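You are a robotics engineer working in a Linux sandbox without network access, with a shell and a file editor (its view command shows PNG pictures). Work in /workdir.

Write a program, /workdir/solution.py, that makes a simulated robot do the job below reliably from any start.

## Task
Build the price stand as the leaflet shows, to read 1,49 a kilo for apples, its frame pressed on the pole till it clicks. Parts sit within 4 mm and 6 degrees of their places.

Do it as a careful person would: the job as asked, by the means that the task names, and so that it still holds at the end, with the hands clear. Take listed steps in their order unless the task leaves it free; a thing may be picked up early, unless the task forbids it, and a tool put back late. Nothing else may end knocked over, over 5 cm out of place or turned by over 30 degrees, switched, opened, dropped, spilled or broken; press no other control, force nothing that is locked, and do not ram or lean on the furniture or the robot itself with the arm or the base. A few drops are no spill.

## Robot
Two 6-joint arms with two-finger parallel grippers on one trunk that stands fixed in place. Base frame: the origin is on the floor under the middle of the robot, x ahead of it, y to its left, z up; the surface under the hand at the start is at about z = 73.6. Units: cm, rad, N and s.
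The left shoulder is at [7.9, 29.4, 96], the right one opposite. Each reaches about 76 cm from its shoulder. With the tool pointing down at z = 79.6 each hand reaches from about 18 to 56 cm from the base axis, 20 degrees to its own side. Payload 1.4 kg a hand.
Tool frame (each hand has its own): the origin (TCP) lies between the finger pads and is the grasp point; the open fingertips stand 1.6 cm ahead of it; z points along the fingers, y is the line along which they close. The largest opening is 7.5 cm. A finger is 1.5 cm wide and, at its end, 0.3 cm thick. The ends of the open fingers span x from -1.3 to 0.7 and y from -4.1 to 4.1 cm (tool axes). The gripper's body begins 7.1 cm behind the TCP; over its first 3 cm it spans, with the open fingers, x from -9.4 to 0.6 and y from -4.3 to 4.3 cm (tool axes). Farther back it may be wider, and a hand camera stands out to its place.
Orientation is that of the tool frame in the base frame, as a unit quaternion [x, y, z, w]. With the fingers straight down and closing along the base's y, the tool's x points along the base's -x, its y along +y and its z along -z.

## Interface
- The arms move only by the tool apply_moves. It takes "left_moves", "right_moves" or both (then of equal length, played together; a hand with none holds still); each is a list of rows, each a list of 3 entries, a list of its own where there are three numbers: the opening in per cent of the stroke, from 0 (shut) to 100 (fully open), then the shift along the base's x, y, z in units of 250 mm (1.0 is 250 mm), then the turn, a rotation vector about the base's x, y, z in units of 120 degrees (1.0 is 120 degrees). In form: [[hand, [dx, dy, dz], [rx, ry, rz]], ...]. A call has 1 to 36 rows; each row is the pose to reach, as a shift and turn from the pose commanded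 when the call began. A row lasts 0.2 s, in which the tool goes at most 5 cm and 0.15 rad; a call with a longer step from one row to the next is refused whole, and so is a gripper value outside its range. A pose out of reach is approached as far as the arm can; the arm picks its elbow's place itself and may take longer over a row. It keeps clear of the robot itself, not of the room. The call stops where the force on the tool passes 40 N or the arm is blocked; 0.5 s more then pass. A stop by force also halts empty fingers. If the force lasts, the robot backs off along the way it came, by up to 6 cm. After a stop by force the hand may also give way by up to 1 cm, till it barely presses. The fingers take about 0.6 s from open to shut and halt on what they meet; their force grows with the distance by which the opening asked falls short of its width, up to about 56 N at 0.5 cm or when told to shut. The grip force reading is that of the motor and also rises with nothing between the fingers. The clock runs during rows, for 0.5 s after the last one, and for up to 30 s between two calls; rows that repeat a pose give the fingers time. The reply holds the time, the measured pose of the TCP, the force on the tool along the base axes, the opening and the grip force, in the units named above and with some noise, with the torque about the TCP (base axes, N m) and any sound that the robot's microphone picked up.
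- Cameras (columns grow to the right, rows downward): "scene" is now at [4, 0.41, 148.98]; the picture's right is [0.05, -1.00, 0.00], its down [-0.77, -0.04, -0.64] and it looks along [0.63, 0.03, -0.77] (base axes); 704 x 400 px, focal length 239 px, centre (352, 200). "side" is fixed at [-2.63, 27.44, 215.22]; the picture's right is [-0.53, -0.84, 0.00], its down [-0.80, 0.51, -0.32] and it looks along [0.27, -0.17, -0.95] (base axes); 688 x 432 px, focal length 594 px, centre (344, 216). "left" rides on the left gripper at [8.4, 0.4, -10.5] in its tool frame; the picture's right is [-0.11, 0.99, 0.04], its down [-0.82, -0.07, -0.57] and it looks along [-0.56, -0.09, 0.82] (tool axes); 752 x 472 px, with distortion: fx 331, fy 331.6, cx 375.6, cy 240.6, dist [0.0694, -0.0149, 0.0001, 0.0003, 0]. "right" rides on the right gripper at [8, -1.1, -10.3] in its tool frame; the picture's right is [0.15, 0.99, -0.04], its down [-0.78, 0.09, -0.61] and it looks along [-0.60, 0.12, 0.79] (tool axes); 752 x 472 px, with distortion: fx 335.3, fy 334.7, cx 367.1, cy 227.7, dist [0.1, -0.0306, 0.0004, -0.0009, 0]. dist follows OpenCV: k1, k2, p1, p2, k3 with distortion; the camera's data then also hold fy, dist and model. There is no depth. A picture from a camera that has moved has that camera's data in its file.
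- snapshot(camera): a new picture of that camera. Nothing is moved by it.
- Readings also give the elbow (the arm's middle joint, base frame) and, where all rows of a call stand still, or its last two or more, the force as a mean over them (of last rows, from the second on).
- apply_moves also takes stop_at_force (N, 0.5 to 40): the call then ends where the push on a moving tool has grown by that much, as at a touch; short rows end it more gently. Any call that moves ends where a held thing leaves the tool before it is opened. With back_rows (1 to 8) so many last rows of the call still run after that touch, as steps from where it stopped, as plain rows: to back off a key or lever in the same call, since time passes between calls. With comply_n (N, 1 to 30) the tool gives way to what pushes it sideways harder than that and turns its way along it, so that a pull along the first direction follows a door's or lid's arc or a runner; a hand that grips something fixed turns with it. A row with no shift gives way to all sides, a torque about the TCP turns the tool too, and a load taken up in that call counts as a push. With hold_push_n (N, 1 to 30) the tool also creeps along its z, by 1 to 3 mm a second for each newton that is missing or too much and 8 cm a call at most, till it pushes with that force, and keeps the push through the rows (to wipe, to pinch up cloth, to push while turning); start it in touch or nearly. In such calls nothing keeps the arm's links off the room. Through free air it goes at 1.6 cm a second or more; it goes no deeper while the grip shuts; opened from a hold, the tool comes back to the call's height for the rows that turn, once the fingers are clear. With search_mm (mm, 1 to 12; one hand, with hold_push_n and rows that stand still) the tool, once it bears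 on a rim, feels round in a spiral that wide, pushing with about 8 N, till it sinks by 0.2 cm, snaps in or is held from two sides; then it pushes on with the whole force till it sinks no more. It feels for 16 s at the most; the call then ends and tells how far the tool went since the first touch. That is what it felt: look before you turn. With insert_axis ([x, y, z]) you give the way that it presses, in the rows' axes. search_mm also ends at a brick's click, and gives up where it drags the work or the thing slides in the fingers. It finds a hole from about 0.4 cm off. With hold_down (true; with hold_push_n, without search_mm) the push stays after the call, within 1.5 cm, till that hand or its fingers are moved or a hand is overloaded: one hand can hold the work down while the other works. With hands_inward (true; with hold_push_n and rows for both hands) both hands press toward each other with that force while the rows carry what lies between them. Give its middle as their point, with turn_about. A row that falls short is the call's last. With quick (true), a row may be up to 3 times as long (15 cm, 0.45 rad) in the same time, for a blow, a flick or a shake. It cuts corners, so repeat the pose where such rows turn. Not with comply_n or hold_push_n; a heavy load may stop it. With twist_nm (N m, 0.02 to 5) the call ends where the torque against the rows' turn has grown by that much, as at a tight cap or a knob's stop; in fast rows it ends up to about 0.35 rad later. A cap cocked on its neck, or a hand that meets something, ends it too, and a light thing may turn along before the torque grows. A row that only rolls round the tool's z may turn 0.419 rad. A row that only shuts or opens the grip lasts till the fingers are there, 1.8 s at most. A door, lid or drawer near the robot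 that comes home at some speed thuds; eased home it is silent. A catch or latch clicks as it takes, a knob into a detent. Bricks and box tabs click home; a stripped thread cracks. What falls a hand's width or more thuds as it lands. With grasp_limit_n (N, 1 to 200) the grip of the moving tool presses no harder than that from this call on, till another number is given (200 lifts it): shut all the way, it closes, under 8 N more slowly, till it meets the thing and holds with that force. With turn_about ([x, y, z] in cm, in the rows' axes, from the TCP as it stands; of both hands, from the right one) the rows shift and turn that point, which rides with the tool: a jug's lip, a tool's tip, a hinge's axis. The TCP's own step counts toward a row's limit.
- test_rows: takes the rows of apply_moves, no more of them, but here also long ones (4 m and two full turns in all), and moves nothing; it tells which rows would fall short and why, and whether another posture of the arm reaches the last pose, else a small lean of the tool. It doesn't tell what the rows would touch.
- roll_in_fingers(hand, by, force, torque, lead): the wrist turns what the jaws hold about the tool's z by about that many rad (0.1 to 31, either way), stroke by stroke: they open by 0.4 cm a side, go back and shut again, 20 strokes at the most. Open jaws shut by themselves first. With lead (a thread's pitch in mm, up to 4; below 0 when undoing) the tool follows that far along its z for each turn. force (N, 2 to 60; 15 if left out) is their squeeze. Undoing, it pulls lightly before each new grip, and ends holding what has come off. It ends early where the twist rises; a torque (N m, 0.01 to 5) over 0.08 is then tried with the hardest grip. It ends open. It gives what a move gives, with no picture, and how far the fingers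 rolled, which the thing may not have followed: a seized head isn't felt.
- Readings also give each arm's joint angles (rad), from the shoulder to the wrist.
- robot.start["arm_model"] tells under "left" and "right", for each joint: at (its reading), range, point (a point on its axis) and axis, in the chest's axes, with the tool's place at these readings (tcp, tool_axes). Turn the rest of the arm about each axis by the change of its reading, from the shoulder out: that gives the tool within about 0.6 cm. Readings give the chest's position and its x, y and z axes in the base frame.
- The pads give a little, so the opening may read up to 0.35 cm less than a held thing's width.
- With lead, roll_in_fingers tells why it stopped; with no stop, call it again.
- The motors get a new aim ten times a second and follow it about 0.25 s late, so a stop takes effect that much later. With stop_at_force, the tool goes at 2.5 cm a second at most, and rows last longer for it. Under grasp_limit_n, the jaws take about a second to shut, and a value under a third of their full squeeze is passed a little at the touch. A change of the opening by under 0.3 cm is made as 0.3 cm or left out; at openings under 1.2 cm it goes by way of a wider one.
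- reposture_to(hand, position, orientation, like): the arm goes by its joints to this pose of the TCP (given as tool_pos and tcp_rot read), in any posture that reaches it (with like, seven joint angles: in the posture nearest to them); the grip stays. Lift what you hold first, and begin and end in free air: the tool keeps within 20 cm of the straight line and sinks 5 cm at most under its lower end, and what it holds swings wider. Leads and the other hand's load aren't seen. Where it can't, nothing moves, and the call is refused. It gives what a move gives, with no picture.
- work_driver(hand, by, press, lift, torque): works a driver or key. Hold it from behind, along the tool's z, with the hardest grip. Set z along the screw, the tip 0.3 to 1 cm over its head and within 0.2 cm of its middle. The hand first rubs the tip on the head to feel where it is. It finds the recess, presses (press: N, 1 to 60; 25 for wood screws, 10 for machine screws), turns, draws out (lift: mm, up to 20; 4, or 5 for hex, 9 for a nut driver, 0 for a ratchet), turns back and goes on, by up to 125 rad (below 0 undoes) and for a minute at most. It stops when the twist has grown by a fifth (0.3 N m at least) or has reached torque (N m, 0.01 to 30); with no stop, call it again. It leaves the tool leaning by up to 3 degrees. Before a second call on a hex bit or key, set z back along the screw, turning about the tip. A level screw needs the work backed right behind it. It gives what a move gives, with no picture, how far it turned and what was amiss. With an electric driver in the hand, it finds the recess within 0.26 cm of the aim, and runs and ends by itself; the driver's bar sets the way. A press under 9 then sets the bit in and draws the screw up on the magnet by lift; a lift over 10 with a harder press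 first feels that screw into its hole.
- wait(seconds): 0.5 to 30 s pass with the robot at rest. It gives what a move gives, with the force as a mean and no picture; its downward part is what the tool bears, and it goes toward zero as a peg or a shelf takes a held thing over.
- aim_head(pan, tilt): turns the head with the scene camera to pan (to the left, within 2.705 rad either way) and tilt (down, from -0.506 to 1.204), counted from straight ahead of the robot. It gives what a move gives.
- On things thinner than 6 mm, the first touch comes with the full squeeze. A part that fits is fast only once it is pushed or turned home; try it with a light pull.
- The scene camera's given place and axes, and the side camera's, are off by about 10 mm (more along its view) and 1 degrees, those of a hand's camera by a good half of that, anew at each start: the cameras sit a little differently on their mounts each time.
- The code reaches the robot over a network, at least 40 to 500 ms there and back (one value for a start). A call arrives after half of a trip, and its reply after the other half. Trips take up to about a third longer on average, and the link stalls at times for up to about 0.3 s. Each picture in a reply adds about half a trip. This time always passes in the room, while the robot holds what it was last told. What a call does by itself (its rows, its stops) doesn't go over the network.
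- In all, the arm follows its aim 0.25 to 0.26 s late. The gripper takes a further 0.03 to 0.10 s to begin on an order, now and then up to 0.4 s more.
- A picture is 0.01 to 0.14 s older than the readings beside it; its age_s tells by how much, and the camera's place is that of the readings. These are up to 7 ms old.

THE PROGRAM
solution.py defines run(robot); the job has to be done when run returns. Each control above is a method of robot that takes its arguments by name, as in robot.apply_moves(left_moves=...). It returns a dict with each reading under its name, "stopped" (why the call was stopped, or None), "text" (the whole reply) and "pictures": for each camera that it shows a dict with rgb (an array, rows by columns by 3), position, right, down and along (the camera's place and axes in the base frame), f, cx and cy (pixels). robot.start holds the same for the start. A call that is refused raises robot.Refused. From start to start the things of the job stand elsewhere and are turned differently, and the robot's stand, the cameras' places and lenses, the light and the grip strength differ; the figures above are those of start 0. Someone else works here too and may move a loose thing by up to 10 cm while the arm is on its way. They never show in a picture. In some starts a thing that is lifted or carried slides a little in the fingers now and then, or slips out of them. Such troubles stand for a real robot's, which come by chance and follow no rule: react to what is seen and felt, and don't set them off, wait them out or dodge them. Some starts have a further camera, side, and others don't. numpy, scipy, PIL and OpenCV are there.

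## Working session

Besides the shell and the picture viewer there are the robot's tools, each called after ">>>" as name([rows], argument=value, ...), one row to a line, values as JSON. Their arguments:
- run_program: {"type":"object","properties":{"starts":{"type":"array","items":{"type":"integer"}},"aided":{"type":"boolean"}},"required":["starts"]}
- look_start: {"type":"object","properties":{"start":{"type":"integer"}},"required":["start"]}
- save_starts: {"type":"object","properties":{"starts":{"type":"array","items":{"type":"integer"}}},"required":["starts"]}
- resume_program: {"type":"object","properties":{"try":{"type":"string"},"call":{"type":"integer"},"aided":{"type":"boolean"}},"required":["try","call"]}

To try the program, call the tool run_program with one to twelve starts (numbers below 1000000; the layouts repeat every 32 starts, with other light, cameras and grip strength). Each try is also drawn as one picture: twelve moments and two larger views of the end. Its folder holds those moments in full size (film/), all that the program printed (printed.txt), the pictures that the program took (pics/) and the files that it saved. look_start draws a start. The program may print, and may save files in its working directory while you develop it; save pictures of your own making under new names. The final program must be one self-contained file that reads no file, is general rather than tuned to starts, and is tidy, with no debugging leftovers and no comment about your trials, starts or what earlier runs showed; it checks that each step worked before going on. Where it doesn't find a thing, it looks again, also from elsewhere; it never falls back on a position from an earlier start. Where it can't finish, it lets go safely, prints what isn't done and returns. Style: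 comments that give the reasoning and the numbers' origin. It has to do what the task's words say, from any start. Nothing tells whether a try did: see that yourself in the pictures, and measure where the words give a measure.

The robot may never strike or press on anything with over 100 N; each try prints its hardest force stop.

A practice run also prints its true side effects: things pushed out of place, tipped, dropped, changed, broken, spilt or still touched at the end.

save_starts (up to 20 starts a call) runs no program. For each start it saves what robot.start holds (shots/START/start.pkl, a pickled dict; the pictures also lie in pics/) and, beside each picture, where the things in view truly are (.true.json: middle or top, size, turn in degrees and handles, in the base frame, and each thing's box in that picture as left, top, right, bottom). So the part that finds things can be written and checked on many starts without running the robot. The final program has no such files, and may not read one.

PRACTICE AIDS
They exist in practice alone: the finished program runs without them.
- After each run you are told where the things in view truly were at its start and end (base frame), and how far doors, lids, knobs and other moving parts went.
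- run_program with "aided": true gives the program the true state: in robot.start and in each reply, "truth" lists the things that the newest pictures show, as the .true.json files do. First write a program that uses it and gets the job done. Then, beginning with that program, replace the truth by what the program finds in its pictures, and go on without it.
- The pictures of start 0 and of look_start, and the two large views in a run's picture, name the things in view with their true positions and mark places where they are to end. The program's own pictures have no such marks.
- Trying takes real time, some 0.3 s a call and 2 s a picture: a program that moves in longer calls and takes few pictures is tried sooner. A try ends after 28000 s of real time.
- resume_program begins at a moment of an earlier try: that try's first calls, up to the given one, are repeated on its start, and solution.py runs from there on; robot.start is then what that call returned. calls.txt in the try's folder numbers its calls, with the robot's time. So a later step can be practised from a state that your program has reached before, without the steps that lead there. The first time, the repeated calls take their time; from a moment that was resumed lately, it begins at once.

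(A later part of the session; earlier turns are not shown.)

```bash
cd /workdir && ls && ls src dev && wc -l src/* && cat src/a_geom.py src/b_arm.py
```

```text
__pycache__
dev
pics
runs
shots
solution.py
src
start0
tab.py
tab2.py
dev:
an_probe.py
armshape.py
base0.py
base1.py
bias.py
build.sh
bundle.py
crop.py
fing0.py
fing1.py
fing2.py
geo.py
geo_board.py
geo_foot.py
geo_frame.py
kin.py
lib.py
mont.py
scales.json
src_old
stiff.py
top.py
truthworld.py
x_data.py
x_probe.py

src:
a_geom.py
b_arm.py
c_vision.py
d_world.py
e_rig.py
  113 src/a_geom.py
  215 src/b_arm.py
  357 src/c_vision.py
  157 src/d_world.py
  123 src/e_rig.py
  965 total
import itertools

import cv2
import numpy as np
from scipy.spatial import ConvexHull
from scipy.spatial.transform import Rotation

# ------------------------------------------------------------------ geometry
# Lengths are in cm, angles in rad, and a pose is a 4 x 4 matrix. Most helpers
# take whole stacks of them, since the planners try many at once.

rad = np.radians
norm = np.linalg.norm
UP = np.array([0.0, 0.0, 1.0])


def vec(*x):
    return np.array(x, float)


def unit(v):
    return np.asarray(v, float) / np.maximum(norm(v, axis=-1, keepdims=True), 1e-12)


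def wrap(a, period=2 * np.pi):
    return (a + period / 2) % period - period / 2


def pose(R=np.eye(3), p=(0, 0, 0)):
    M = np.zeros(np.broadcast_shapes(np.shape(R)[:-2], np.shape(p)[:-1]) + (4, 4))
    M[..., :3, :3], M[..., :3, 3], M[..., 3, 3] = R, p, 1
    return M


def shift(x, y, z):
    return pose(p=np.stack(np.broadcast_arrays(x, y, z), axis=-1))


def spin(axis, angle):
    c, s, i, j = np.cos(angle), np.sin(angle), (axis + 1) % 3, (axis + 2) % 3
    M = np.tile(np.eye(4), np.shape(angle) + (1, 1))
    M[..., i, i], M[..., j, j], M[..., j, i], M[..., i, j] = c, c, s, -s
    return M


def rx(angle):
    return spin(0, angle)


def ry(angle):
    return spin(1, angle)


def rz(angle):
    return spin(2, angle)


def turn(v, about=(0, 0, 0)):
    """The turn by a rotation vector about a point."""
    R = cv2.Rodrigues(np.asarray(v, float))[0]
    return pose(R, about - R @ about)


def inv(M):
    R = np.swapaxes(M[..., :3, :3], -1, -2)
    return pose(R, -(R @ M[..., :3, 3:])[..., 0])


def apply(M, points):
    """Points carried by a pose; a stack of poses gives a stack of point lists."""
    moved = np.asarray(points, float) @ np.swapaxes(M[..., :3, :3], -1, -2)
    return moved + (M[..., None, :3, 3] if M.ndim > 2 else M[:3, 3])


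def twist(M):
    """Shift and rotation vector of a pose as six numbers."""
    return np.concatenate([M[..., :3, 3], Rotation.from_matrix(M[..., :3, :3]).as_rotvec()], axis=-1)


def untwist(x):
    return pose(turn(x[3:])[:3, :3], x[:3])


def apart(A, B):
    """Distance and angle between two poses."""
    x = twist(inv(A) @ B)
    return norm(x[..., :3], axis=-1), norm(x[..., 3:], axis=-1)


def straight(A, B, step=1.0):
    """Poses on the straight way from A to B, about `step` apart, without A."""
    distance, angle = apart(A, B)
    n = int(max(distance, 25 * angle) / step) + 1
    return np.array([A @ untwist(twist(inv(A) @ B) * k / n) for k in range(1, n + 1)])


def yaw_of(M):
    return np.arctan2(M[..., 1, 0], M[..., 0, 0])


def grid(*axes):
    """Every combination of the values, as one array for each axis."""
    return [a.ravel().astype(float) for a in np.meshgrid(*axes, indexing="ij")]


def adjoint(M):
    """Carries a small shift and turn from M's axes into those of its parent."""
    A = np.zeros((6, 6))
    A[:3, :3] = A[3:, 3:] = M[:3, :3]
    A[:3, 3:] = np.cross(M[:3, 3], M[:3, :3].T).T
    return A


# ------------------------------------------------------------------ the arms
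# Link lengths and joint ranges are those of robot.start["arm_model"], counted
# from the upright arm: base turn, shoulder, elbow, wrist pitch, yaw and roll.

SHOULDER = {"left": vec(6, 30, 96), "right": vec(6, -30, 96)}
UPPER, FORE, CRANK = 26.4, np.hypot(6, 24.5), np.arctan2(6, 24.5)
WRIST, TCP = 7.4, vec(4.4, 0, 16.63)
LOWEST = vec(-2.0, -1.536, CRANK + 0.1, -1.536, -1.536, -2.059)
HIGHEST = vec(2.0, 2.059, 3.054, 1.536, 1.536, 2.059)
STROKE = 7.5
DOWN = ry(np.pi)
# Each joint is a spring with dry friction: it rests about LAG short of its aim,
# and cannot step less than STICK. SPRING is its stiffness in N cm per rad.
LAG = vec(0.008, 0.029, 0.015, 0.025, 0.021, 0.015)
STICK = 0.004
SPRING = vec(8000, 8000, 8000, 1000, 1000, 1000)


class Trouble(Exception):
    """A step did not work; the text tells why."""


def links(side, q):
    """Poses of upper arm, forearm, wrist link and tool."""
    a, b, c, d, e, f = np.moveaxis(q, -1, 0)
    upper = shift(*SHOULDER[side]) @ rz(a) @ shift(2, 0, 0) @ ry(b)
    fore = upper @ shift(0, 0, UPPER) @ ry(c)
    wrist = fore @ shift(-6, 0, 24.5) @ ry(d)
    return upper, fore, wrist, wrist @ shift(0, 0, WRIST) @ rx(e) @ rz(f) @ shift(*TCP)


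def forward(side, q):
    return links(side, q)[3]


def inverse(side, M):
    """Joint angles for a tool pose, and their slack: how far they stay from the
    joints' ends and from the stretched arm, in cm of the tool's way."""
    x, y, z = np.moveaxis(M[..., :3, 3] - M[..., :3, :3] @ TCP - SHOULDER[side], -1, 0)
    a = np.arctan2(y, x)
    N = rz(-a) @ M
    pitch = np.arctan2(N[..., 0, 2], N[..., 2, 2]) % (2 * np.pi)
    out, up = np.hypot(x, y) - 2 - WRIST * np.sin(pitch), z - WRIST * np.cos(pitch)
    bend = np.arccos(np.clip((out ** 2 + up ** 2 - UPPER ** 2 - FORE ** 2) / (2 * UPPER * FORE), -1, 1))
    b = np.arctan2(out, up) - np.arctan2(FORE * np.sin(bend), UPPER + FORE * np.cos(bend))
    q = np.stack([a, b, bend + CRANK, pitch - b - bend - CRANK, -np.arcsin(np.clip(N[..., 1, 2], -1, 1)),
                  np.arctan2(N[..., 1, 0], N[..., 1, 1])], axis=-1)
    room = 20 * (np.minimum(q - LOWEST, HIGHEST - q) - LAG)
    room[..., 2] = np.minimum(UPPER + FORE - 0.15 - np.hypot(out, up), 20 * (HIGHEST[2] - q[..., 2]))
    return q, room.min(-1)


def finger_corners(width):
    """One finger as two convex pieces, measured in the hand camera's pictures:
    x, thickness behind the pad and z in the tool's axes."""
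    waist = [[0.76, 0, -1.4], [0.76, 0.62, -1.4], [-2.9, 0, -1.4], [-2.9, 0.4, -1.4]]
    tip = [[x, y, 1.57] for x in (-0.55, 0.55) for y in (0, 0.28)] + [[-1.8, 0, 0.15], [-1.8, 0.3, 0.15]]
    root = [[0.92, 2.1, -5.1], [0.8, 2.4, -7], [0.8, 0, -7], [-6.6, 0, -7], [-6.6, 1.5, -7]]
    return [np.array(piece + waist) + [0, width / 2, 0] for piece in (tip, root)]


# Balls (x, y, z, radius) that cover the links, sized from the head camera's
# pictures with up to 1 cm to spare. A finger's y counts from its pad.
LINK_BALLS = [[[0, 0, 13, 5], [0, 0, 20, 5.5]],
              [[-2, 0, 0, 7.5], [-6, 0, 7, 5.5], [-6, 0, 13, 5], [-6, 0, 19, 5]],
              [[0, 0, 0, 5.5], [0, 0, WRIST, 5], [-4.3, 0, WRIST, 5.2]]]
BODY_BALLS = [[-4.4, 0, -13, 4.5]] + [[x, y, -9.6, 3.2] for x in (-1.8, -7) for y in (-2, 2)]
FINGER_BALLS = [[0.3, 0.1, 1.35, 0.27], [-0.35, 0.1, 1.35, 0.27], [0.3, 0.15, 0.5, 0.35], [-1.1, 0.1, 0.5, 0.35],
                [0.3, 0.25, -0.6, 0.4], [-0.9, 0.2, -0.6, 0.4], [-2, 0.2, -0.6, 0.4],
                [0.3, 0.45, -2, 0.55], [-1.2, 0.4, -2, 0.55], [-2.7, 0.4, -2, 0.55],
                [0, 0.8, -3.6, 0.85], [-1.7, 0.7, -3.6, 0.85], [-3.5, 0.6, -3.6, 0.85],
                [-0.4, 1.3, -5.7, 1.3], [-2.8, 1.2, -5.7, 1.3], [-5, 1.1, -5.7, 1.3],
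                [-0.8, 1.2, -8, 1.7], [-4.2, 1.2, -8, 1.7], [-7.5, 1.2, -8, 1.7]]


def placed(M, balls):
    balls = np.asarray(balls, float)
    centres = apply(M, balls[:, :3])
    return np.concatenate([centres, np.broadcast_to(balls[:, 3:], centres.shape[:-1] + (1,))], axis=-1)


class Arm:
    """One arm: what it was told, where it reads to be and where it truly is."""

    def __init__(self, robot, side):
        self.robot, self.side = robot, side
        self.read(robot.start)
        self.aim, self.opening = self.q.copy(), STROKE
        self.lag = np.array([-LAG, LAG])    # for moving down and up; learned as it goes
        self.mount = inv(forward(side, self.q)) @ camera_pose(robot.start["pictures"][side])
        self.error = np.eye(4)              # the true tool in the axes of the read one
        self.checked = None                 # the read pose at which the error was last seen
        self.held, self.in_hand = None, None

    def read(self, reply):
        R = Rotation.from_quat(reply[self.side + "_tcp_rot"]).as_matrix()
        self.q = inverse(self.side, pose(R, reply[self.side + "_tool_pos"]))[0]
        self.width = reply[self.side + "_width"]

    @property
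    def tool(self):
        return forward(self.side, self.q) @ self.error

    @property
    def camera(self):
        return self.tool @ self.mount

    def joints(self, tool):
        return inverse(self.side, tool @ inv(self.error))

    def balls(self, q, width, load=()):
        """The arm's balls in the base frame, with those of a load in the tool's axes."""
        *arm, tool = links(self.side, q)
        finger = np.array(FINGER_BALLS) + [0, width / 2, 0, 0]
        lens = apply(self.mount, [0, 0, -0.8])
        hand = [*BODY_BALLS, [*lens, 2.6], [*(lens + [0, 0, -10]) / 2, 1.5], *finger, *finger * [1, -1, 1, 1], *load]
        return np.concatenate([placed(M, b) for M, b in zip(arm + [tool @ self.error], LINK_BALLS + [hand])], axis=-2)

    def jacobian(self, q, point):
        """Shift of a point given in the tool's axes, and the turn, for each joint."""
        at = self.error @ shift(*point)
        here = forward(self.side, q) @ at
        x = twist(inv(here) @ forward(self.side, q + 1e-4 * np.eye(6)) @ at) / 1e-4
        return np.r_[here[:3, :3] @ x[:, :3].T, here[:3, :3] @ x[:, 3:].T]

    def send(self, aims, **options):
        """Plays joint aims as rows, split where they would be too long, and
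        returns all that the robot said."""
        rows, text = [self.aim], ""
        for aim in np.clip(aims, LOWEST + 0.003, HIGHEST - 0.003):
            distance, angle = apart(forward(self.side, rows[-1]), forward(self.side, aim))
            rows += list(np.linspace(rows[-1], aim, int(max(distance / 4.2, angle / 0.13)) + 2)[1:])
        for first in range(1, len(rows), 36):
            start, goals = forward(self.side, self.aim), forward(self.side, np.array(rows[first:first + 36]))
            shifts, turns = (goals - start)[:, :3, 3] / 25, twist(goals @ inv(start))[:, 3:] / rad(120)
            moves = [[100 * self.opening / STROKE, s.tolist(), t.tolist()] for s, t in zip(shifts, turns)]
            reply = self.robot.apply_moves(**{self.side + "_moves": moves}, **options)
            self.read(reply)
            self.aim, text = rows[first:first + 36][-1], text + reply["text"]
            if reply["stopped"] or any("out of reach" in key for key in reply):
                self.aim = self.q.copy()
                raise Trouble(f"the {self.side} arm was stopped ({reply['stopped'] or 'out of reach'})")
        return text

    def follow(self, path, push=None, point=(0, 0, 0)):
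        """Takes the joints along a path. Each aim leads by its joint's lag, and a
        joint with next to nothing to do is left stuck. With `push` the aims also
        lead by what that force at the tool's point bends the springs."""
        aims, at, aim = [], self.q.copy(), self.aim.copy()
        way = np.zeros(6, int)
        for q in path:
            moves = np.abs(q - at) > 0.75 * STICK
            rising = (q > at).astype(int)
            lag = self.lag[rising, range(6)]
            if not aims:    # take up the slack first, so that all joints start together
                aims.append(np.where(moves, at + 0.8 * lag, aim))
            aim, at = np.where(moves, q + lag, aim), np.where(moves, q, at)
            way = np.where(moves, 2 * rising - 1, way)
            aims.append(aim if push is None else aim + push @ self.jacobian(q, point)[:3] / SPRING)
        before = self.q
        text = self.send(aims + aims[-1:])
        if push is None:
            for j in np.flatnonzero((way != 0) & (np.abs(self.q - before) > STICK)):
                k = int(way[j] > 0)
                self.lag[k, j] += 0.6 * np.clip(self.aim[j] - self.q[j] - self.lag[k, j], -0.02, 0.02)
        return text

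    def travel(self, corners):
        """Goes straight in joint space from corner to corner, easing in and out."""
        path = []
        for a, b in zip([self.q] + corners, corners):
            poses = forward(self.side, np.linspace(a, b, 9))
            distance, angle = apart(poses[:-1], poses[1:])
            n = int(np.maximum(distance / 2.5, angle / 0.09).sum()) + 2
            path += [a + (b - a) * (1 - np.cos(np.pi * k / n)) / 2 for k in range(1, n + 1)]
        self.follow(path)

    def line(self, tool, step=1.0, **contact):
        """Moves the true tool along a straight line."""
        path, slack = self.joints(straight(self.tool, tool, step))
        if slack[-1] < -0.8:
            raise Trouble(f"the {self.side} hand can't reach that far")
        return self.follow(path, **contact)

    def settle(self, tool, point=(0, 0, 0), tolerance=0.1):
        """Brings a point of the tool within the tolerance. Stuck joints stay put
        exactly, so each try moves only the set of joints that promises the least
        miss, counting 2 mrad of scatter for every joint that moves."""
        weight = vec(1, 1, 0.7, 6, 6, 8)
        for _ in range(5):
            miss = weight * np.r_[apply(tool, point) - apply(self.tool, point), twist(tool @ inv(self.tool))[3:]]
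            if norm(miss) < tolerance:
                return
            J, options = weight[:, None] * self.jacobian(self.q, point), [(miss @ miss, np.zeros(6))]
            for chosen in map(np.array, itertools.product((False, True), repeat=6)):
                step = np.zeros(6)
                step[chosen] = np.linalg.lstsq(J[:, chosen], miss, rcond=None)[0]
                inside = (self.q + step > LOWEST + LAG) & (self.q + step < HIGHEST - LAG)
                if np.all((np.abs(step) > STICK)[chosen]) and np.all(inside[chosen]):
                    options.append((np.sum((J @ step - miss) ** 2) + np.sum((0.002 * J[:, chosen]) ** 2), step))
            step = min(options, key=lambda option: option[0])[1]
            if not step.any():
                return
            self.follow([self.q + step])

    def grip(self, opening):
        self.opening = float(np.clip(opening, 0, STROKE))
        self.send([self.aim] * 2)


def camera_pose(picture):
    U, _, V = np.linalg.svd(np.stack([picture[k] for k in ("right", "down", "along")], axis=1))
    return pose(U @ V, picture["position"])
```

```bash
cd /workdir && cat src/c_vision.py
```

```text
# ------------------------------------------------------------- edge fitting

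class Shape:
    """A rigid thing made of boxes (x0, x1, y0, y1, z0, z1, rounding), with
    points along the edges that the boxes really form together."""

    def __init__(self, boxes, scale=1.0, step=0.4):
        boxes = np.array(boxes, float) * scale
        self.lo, self.hi = boxes[:, 0:6:2], boxes[:, 1:6:2]
        eye, found = np.eye(3), []
        for k, (lo, hi) in enumerate(zip(self.lo, self.hi)):
            for a in range(3):
                b, c = (a + 1) % 3, (a + 2) % 3
                length = hi[a] - lo[a]
                # Long edges are sampled thinly, so that short ones count too.
                n = int(np.ceil(min(length / step, 2.2 * np.sqrt(length / step))))
                for sb, sc in ((-1, -1), (-1, 1), (1, -1), (1, 1)):
                    u = np.tile((1 + sb * eye[b] + sc * eye[c]) / 2, (n, 1))
                    u[:, a] = (np.arange(n) + 0.5) / n
                    found.append(np.c_[np.full(n, k), u,
                                       np.tile(np.r_[eye[a], sb * eye[b], sc * eye[c]], (n, 1))])
        found = np.vstack(found)
        k, u = found[:, 0].astype(int), found[:, 1:4]
        points = self.lo[k] + u * (self.hi[k] - self.lo[k])
        n1, n2 = found[:, 7:10], found[:, 10:13]
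        # An outer edge has solid in one of the four quadrants round it only.
        keep = ~np.any([self.holds(points + 0.02 * (i * n1 + j * n2))
                        for i, j in ((1, 1), (1, -1), (-1, 1))], axis=0)
        self.box, self.u = k[keep], u[keep]
        self.points, self.tangents = points[keep], found[keep, 4:7]
        self.n1, self.n2, self.round = n1[keep], n2[keep], boxes[k[keep], 6]
        self.middle = (self.lo.min(0) + self.hi.max(0)) / 2

    def holds(self, points):
        p = points[:, None]
        return np.any(np.all((p > self.lo) & (p < self.hi), axis=2), axis=1)

    def hides(self, eye, points, margin=0.0):
        """Which of the points lie behind the boxes, seen from the eye."""
        ray = points - eye
        ray = np.where(np.abs(ray) < 1e-9, 1e-9, ray)[:, None]
        a, b = (self.lo - margin - eye) / ray, (self.hi + margin - eye) / ray
        enter, leave = np.minimum(a, b).max(2), np.maximum(a, b).min(2)
        return np.any((enter < leave) & (enter < 1) & (leave > 0), axis=1)

    def edges(self, eye):
        """Visible edge points, their tangents, weights and numbers. An outline
        lies where the line of sight grazes the rounding; a crease between two
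        visible faces is fainter and counts less."""
        sight = eye - self.points
        sight /= norm(sight, axis=1)[:, None]
        f1, f2 = np.sum(sight * self.n1, 1), np.sum(sight * self.n2, 1)
        outline = (f1 > 0) != (f2 > 0)
        both = self.n1 + self.n2
        out = np.abs(f2)[:, None] * self.n1 + np.abs(f1)[:, None] * self.n2
        out = np.where(outline[:, None], out, both)
        out /= np.maximum(norm(out, axis=1), 1e-9)[:, None]
        points = self.points + self.round[:, None] * (out - both)
        i = np.flatnonzero(outline | (np.minimum(f1, f2) > 0.12))
        i = i[~self.hides(eye, self.points[i] + 0.01 * both[i])]
        weight = np.where(outline[i], 1.0, np.where(self.round[i] > 0.1, 0.1, 0.5))
        return points[i], self.tangents[i], weight, i


class Outline:
    """Polylines in space that are always in plain view."""

    def __init__(self, lines, step=0.15):
        parts = []
        for line in lines:
            for a, b in zip(line, line[1:]):
                n = int(np.clip(norm(b - a) / step, 2, 14))
                t = (np.arange(n)[:, None] + 1) / (n + 1)
                parts.append(np.c_[a + t * (b - a), np.tile(unit(b - a), (n, 1))])
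        self.points, self.tangents = np.hsplit(np.vstack(parts), 2)
        self.middle = self.points.mean(0)

    def hides(self, eye, points, margin=0.0):
        return np.zeros(len(points), bool)

    def edges(self, eye):
        return self.points, self.tangents, np.ones(len(self.points)), np.arange(len(self.points))


class Solid:
    """The convex hull of some corners; it only hides things."""

    def __init__(self, corners):
        self.planes = ConvexHull(corners).equations

    def hides(self, eye, points, margin=0.0):
        outside, closing = self.planes @ np.r_[eye, 1] - margin, (eye - points) @ self.planes[:, :3].T
        t = outside / np.where(np.abs(closing) < 1e-9, 1e-9, closing)
        return np.where(closing > -1e-9, t, 0).max(1).clip(0) < np.where(closing > -1e-9, 1, t).min(1).clip(None, 1)


class Balls:
    """Balls (x, y, z, radius); they only hide things."""

    def __init__(self, balls):
        self.balls = np.asarray(balls, float)

    def hides(self, eye, points, margin=0.0):
        ray, to = points - eye, self.balls[:, :3] - eye
        t = np.clip(ray @ to.T / np.sum(ray ** 2, axis=1)[:, None], 0, 1)
        return np.any(norm(t[..., None] * ray[:, None] - to, axis=2) < self.balls[:, 3] + margin, axis=1)


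class View:
    """A picture freed of distortion, with its gradients."""

    def __init__(self, picture):
        self.focal = vec(picture["f"], picture.get("fy", picture["f"]))
        self.centre = vec(picture["cx"], picture["cy"])
        self.rgb = np.ascontiguousarray(picture["rgb"])
        self.height, self.width = self.rgb.shape[:2]
        self.free = np.zeros((self.height, self.width), np.uint8)
        self.free[3:-3, 3:-3] = 1
        if "dist" in picture:
            K = np.eye(3)
            K[[0, 1], [0, 1]], K[:2, 2] = self.focal, self.centre
            maps = cv2.initUndistortRectifyMap(K, np.asarray(picture["dist"], float), None, K,
                                               (self.width, self.height), cv2.CV_32FC1)
            self.rgb = cv2.remap(self.rgb, *maps, cv2.INTER_CUBIC, borderMode=cv2.BORDER_REPLICATE)
            self.free = cv2.remap(self.free, *maps, cv2.INTER_NEAREST)
        # Gradients are taken relative to the local brightness, so that edges on
        # dark parts count, whatever the exposure.
        image = cv2.GaussianBlur(self.rgb.astype(np.float32), (0, 0), 0.6)
        level = cv2.GaussianBlur(image.mean(2), (0, 0), 5)[..., None] + 0.25 * image.mean()
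        self.gx = cv2.Sobel(image, cv2.CV_32F, 1, 0) / (8 * level)
        self.gy = cv2.Sobel(image, cv2.CV_32F, 0, 1) / (8 * level)
        self.maps = {}

    def project(self, points):
        """Pixels of points given in the camera's axes."""
        return points[..., :2] / np.maximum(points[..., 2:], 0.5) * self.focal + self.centre

    def rays(self, pixels):
        flat = (np.asarray(pixels, float) - self.centre) / self.focal
        return np.concatenate([flat, np.ones_like(flat[..., :1])], axis=-1)

    def usable(self, pixels):
        x = np.clip(np.round(pixels[..., 0]), 0, self.width - 1).astype(int)
        y = np.clip(np.round(pixels[..., 1]), 0, self.height - 1).astype(int)
        return self.free[y, x] > 0

    def sample(self, image, pixels):
        pixels = pixels.astype(np.float32)
        return cv2.remap(image, pixels[..., 0], pixels[..., 1], cv2.INTER_LINEAR)

    def profile(self, pixels, normals, reach):
        """Edge strength along each normal, in half pixels out to the reach."""
        steps = np.arange(-2 * reach - 1, 2 * reach + 2) / 2
        along = np.c_[-normals[:, 1], normals[:, 0]]
        line = pixels[:, None] + steps[None, :, None] * normals[:, None]
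        gx, gy = (sum(self.sample(g, line + k * along[:, None]) for k in (-1.5, 0, 1.5)) / 3
                  for g in (self.gx, self.gy))
        nx, ny = normals[:, 0, None, None], normals[:, 1, None, None]
        across, askew = norm(gx * nx + gy * ny, axis=2), norm(gy * nx - gx * ny, axis=2)
        return steps, np.maximum(across - askew, 0) * self.usable(line)

    def edge_maps(self, spread):
        """For 12 directions, how well an edge within `spread` px matches."""
        if spread not in self.maps:
            gx, gy = (cv2.GaussianBlur(g, (0, 0), 0.8) for g in (self.gx, self.gy))
            xx, xy, yy = (gx * gx).sum(2), (gx * gy).sum(2), (gy * gy).sum(2)
            size, angle = np.sqrt(xx + yy), np.arctan2(2 * xy, xx - yy) / 2
            good = size ** 2 / (size ** 2 + (2 * EDGE) ** 2) * self.free
            maps = []
            for k in range(12):
                m = good * np.exp(-(wrap(angle - k * np.pi / 12, np.pi) / 0.25) ** 2)
                m = cv2.dilate(m.astype(np.float32), np.ones((spread | 1, spread | 1), np.uint8))
                m = cv2.GaussianBlur(m, (0, 0), spread / 2)
                maps.append(np.where(self.free > 0, m, 0.2).astype(np.float32))
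            self.maps[spread] = np.stack(maps)
        return self.maps[spread]


EDGE = 0.025    # relative gradient of a faint but real edge; grain stays under half of it


class Fit:
    """Least squares over the poses of cameras and things. Edges seen in the
    pictures and soft ties between poses (what the readings say) pull on them."""

    def __init__(self):
        self.poses, self.fixed = {"base": np.eye(4)}, {"base"}
        self.views, self.bodies, self.ties, self.blocks = {}, {}, [], []
        self.found, self.covariance = {}, None

    def add(self, name, M, fixed=False):
        self.poses[name] = M.copy()
        if fixed:
            self.fixed.add(name)

    def add_view(self, name, view, M, sigma=None):
        self.views[name] = view
        self.add(name, M, fixed=sigma is None)
        if sigma is not None:
            self.tie("base", name, sigma)

    def add_body(self, name, shape, M, sigma=None, on=None, views=None):
        """A thing to look for. With `on` it rides rigidly on that other pose."""
        self.bodies[name] = (shape, on or name, inv(self.poses[on]) @ M if on else np.eye(4), views)
        if not on:
            self.add(name, M, fixed=sigma is None)
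            if sigma is not None:
                self.tie("base", name, sigma)

    def add_block(self, shape, M, margin, on="base", views=None):
        """A thing that only hides others."""
        self.blocks.append((shape, on, inv(self.poses[on]) @ M, margin, views))

    def tie(self, a, b, sigma, relative=None, at=None):
        """Holds b near its pose relative to a: sigma is three lengths and three
        angles, in b's axes or in those of the pose `at` that rides on b."""
        relative = inv(self.poses[a]) @ self.poses[b] if relative is None else relative
        weight = np.diag(1 / np.asarray(sigma, float))
        self.ties.append((a, b, inv(relative), weight if at is None else weight @ adjoint(inv(at))))

    def place(self, name):
        if name in self.bodies:
            return self.poses[self.bodies[name][1]] @ self.bodies[name][2]
        return self.poses[name]

    def visible(self, v, name, M=None):
        """Edge points of a body in a view: in its carrier's and the camera's
        axes, pixels, normals, weights and numbers."""
        view, camera = self.views[v], self.poses[v]
        shape, _, offset, _ = self.bodies[name]
        M = self.place(name) if M is None else M
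        points, tangents, weight, index = shape.edges(apply(inv(M), camera[:3, 3]))
        seen = inv(camera) @ M
        local = apply(seen, points)
        pixels = view.project(local)
        step = view.project(local + 0.05 * tangents @ seen[:3, :3].T) - pixels
        length = norm(step, axis=1)
        # An edge that points almost at the camera has no direction in the picture.
        keep = view.usable(pixels) & (local[:, 2] > 2) & (length * local[:, 2] > 0.0125 * view.focal[0])
        others = [(b[0], self.place(n), 0.04) for n, b in self.bodies.items()
                  if n != name and (b[3] is None or v in b[3])]
        others += [(b[0], self.poses[b[1]] @ b[2], b[3]) for b in self.blocks if b[4] is None or v in b[4]]
        for other, at, margin in others:
            i = np.flatnonzero(keep)
            into = inv(at)
            keep[i] = ~other.hides(apply(into, camera[:3, 3]), apply(into @ M, points[i]), margin)
        normals = np.c_[-step[:, 1], step[:, 0]] / np.maximum(length, 1e-9)[:, None]
        return [x[keep] for x in (apply(offset, points), local, pixels, normals, weight, index)]

    def match(self, reach):
        """Pairs each visible edge point with the likeliest edge on its normal."""
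        self.found = {}
        for v, view in self.views.items():
            for name, (_, _, _, views) in self.bodies.items():
                if views is not None and v not in views:
                    continue
                points, _, pixels, normals, weight, index = self.visible(v, name)
                if not len(points):
                    continue
                steps, s = view.profile(pixels, normals, reach)
                peak = (s[:, 1:-1] >= s[:, :-2]) & (s[:, 1:-1] > s[:, 2:]) & (s[:, 1:-1] > 0.4 * EDGE)
                good = s[:, 1:-1] / (s[:, 1:-1] + 2 * EDGE)
                k = np.argmax(peak * good * np.exp(-(steps[1:-1] / reach) ** 2), axis=1)
                i = np.arange(len(k))
                a, b, c = s[i, k], s[i, k + 1], s[i, k + 2]
                offset = steps[k + 1] + np.clip((a - c) / np.minimum(a - 2 * b + c, -1e-9), -1, 1) / 4
                strength = peak[i, k] * b ** 2 / (b ** 2 + EDGE ** 2)
                self.found[v, name] = dict(points=points, normals=normals, weight=weight, index=index,
                                           target=pixels + offset[:, None] * normals,
                                           strength=strength, miss=-offset)

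    def solve(self, reaches=(6, 4, 3, 2, 2)):
        names = [n for n in self.poses if n not in self.fixed]
        slot = {n: slice(6 * i, 6 * i + 6) for i, n in enumerate(names)}
        for reach in reaches:
            self.match(reach)
            for soft in (reach / 2, reach / 3, reach / 4):
                H, g = 1e-6 * np.eye(6 * len(names)), np.zeros(6 * len(names))
                for residual, jacobians in self.terms(soft):
                    jacobians = [(slot[n], J) for n, J in jacobians if n in slot]
                    for i, Ji in jacobians:
                        g[i] += Ji.T @ residual
                        for j, Jj in jacobians:
                            H[i, j] += Ji.T @ Jj
                step = -np.linalg.solve(H, g)
                for n in names:
                    self.poses[n] = self.poses[n] @ untwist(step[slot[n]])
        self.slot, self.covariance = slot, np.linalg.inv(H)
        return self

    def terms(self, soft):
        for a, b, back, weight in self.ties:
            relative = inv(self.poses[a]) @ self.poses[b]
            yield weight @ twist(back @ relative), [(b, weight), (a, -weight @ adjoint(inv(relative)))]
        for (v, name), m in self.found.items():
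            view, carrier = self.views[v], self.bodies[name][1]
            seen = inv(self.poses[v]) @ self.poses[carrier]
            local = apply(seen, m["points"])
            m["miss"] = np.sum((view.project(local) - m["target"]) * m["normals"], axis=1)
            # Neighbouring points err alike, so each counts as if 1 px uncertain.
            w = np.sqrt(m["weight"] * m["strength"]) / (1 + (m["miss"] / (1.5 * soft)) ** 2)
            z = np.maximum(local[:, 2:], 0.5)
            d = m["normals"] * view.focal / z
            d = np.c_[d, -np.sum(d * local[:, :2], axis=1) / z[:, 0]] * w[:, None]
            e = d @ seen[:3, :3]
            yield w * m["miss"], [(v, -np.c_[d, np.cross(local, d)]),
                                  (carrier, np.c_[e, np.cross(m["points"], e)])]

    def quality(self, name=None, view=None):
        """Share of the visible edge points that have an edge within about a
        pixel, and their weighted number."""
        ms = [m for (v, n), m in self.found.items() if name in (None, n) and view in (None, v)]
        total = sum(m["weight"].sum() for m in ms)
        hits = sum(np.sum(m["weight"] * m["strength"] * np.exp(-m["miss"] ** 2)) for m in ms)
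        return hits / max(total, 8), total


def search(fit, v, names, tries, reach, spread=5, best=4):
    """Coarse search for the camera's true pose. Each try (a shift and turn of
    the camera) is slid across the picture; the slide then becomes a turn."""
    view, start = fit.views[v], fit.poses[v]
    maps, hits = view.edge_maps(spread), []
    slides = np.arange(-reach, reach + 1, max(spread // 2, 1))
    for change in tries:
        fit.poses[v] = start @ change
        seen = [fit.visible(v, n) for n in names]
        pixels, normals, weight = (np.concatenate([s[k] for s in seen]) for k in (2, 3, 4))
        if len(pixels) < 8:
            continue
        every = len(pixels) // 200 + 1
        pixels, normals, weight = pixels[::every], normals[::every], weight[::every]
        k = np.round(np.arctan2(normals[:, 1], normals[:, 0]) * 12 / np.pi).astype(int) % 12
        # A turn of the camera moves the picture's rim farther than its middle.
        gain = 1 + view.rays(pixels)[:, :2] ** 2
        x = np.clip(pixels[:, :1] + gain[:, :1] * slides + 0.5, 0, view.width - 1).astype(int)
        y = np.clip(pixels[:, 1:] + gain[:, 1:] * slides + 0.5, 0, view.height - 1).astype(int)
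        score = np.tensordot(weight / weight.sum(), maps[k[:, None, None], y[:, :, None], x[:, None, :]], 1)
        score -= 0.05 * (slides[:, None] ** 2 + slides ** 2) / reach ** 2
        peaks = np.argwhere(score >= cv2.dilate(score, np.ones((5, 5))))
        for i, j in sorted(peaks, key=lambda p: -score[p[0], p[1]])[:2]:
            hits.append((score[i, j], fit.poses[v] @ turn([slides[i] / view.focal[1], -slides[j] / view.focal[0], 0])))
    fit.poses[v] = start
    return [M for _, M in sorted(hits, key=lambda h: -h[0])[:best]]


def best_of(fit, starts, reaches=(6, 4, 3, 2), names=(None,)):
    """Solves the fit from several sets of first guesses and keeps the best."""
    origin, results = dict(fit.poses), []
    for guess in starts or [{}]:
        fit.poses = {**origin, **guess}
        fit.solve(reaches)
        strain = sum(r @ r for (r, _), _ in zip(fit.terms(1), fit.ties))
        results.append((np.mean([fit.quality(n)[0] for n in names]) - 0.003 * strain, dict(fit.poses)))
    fit.poses = max(results, key=lambda r: r[0])[1]
    return fit.solve((2, 2))
```

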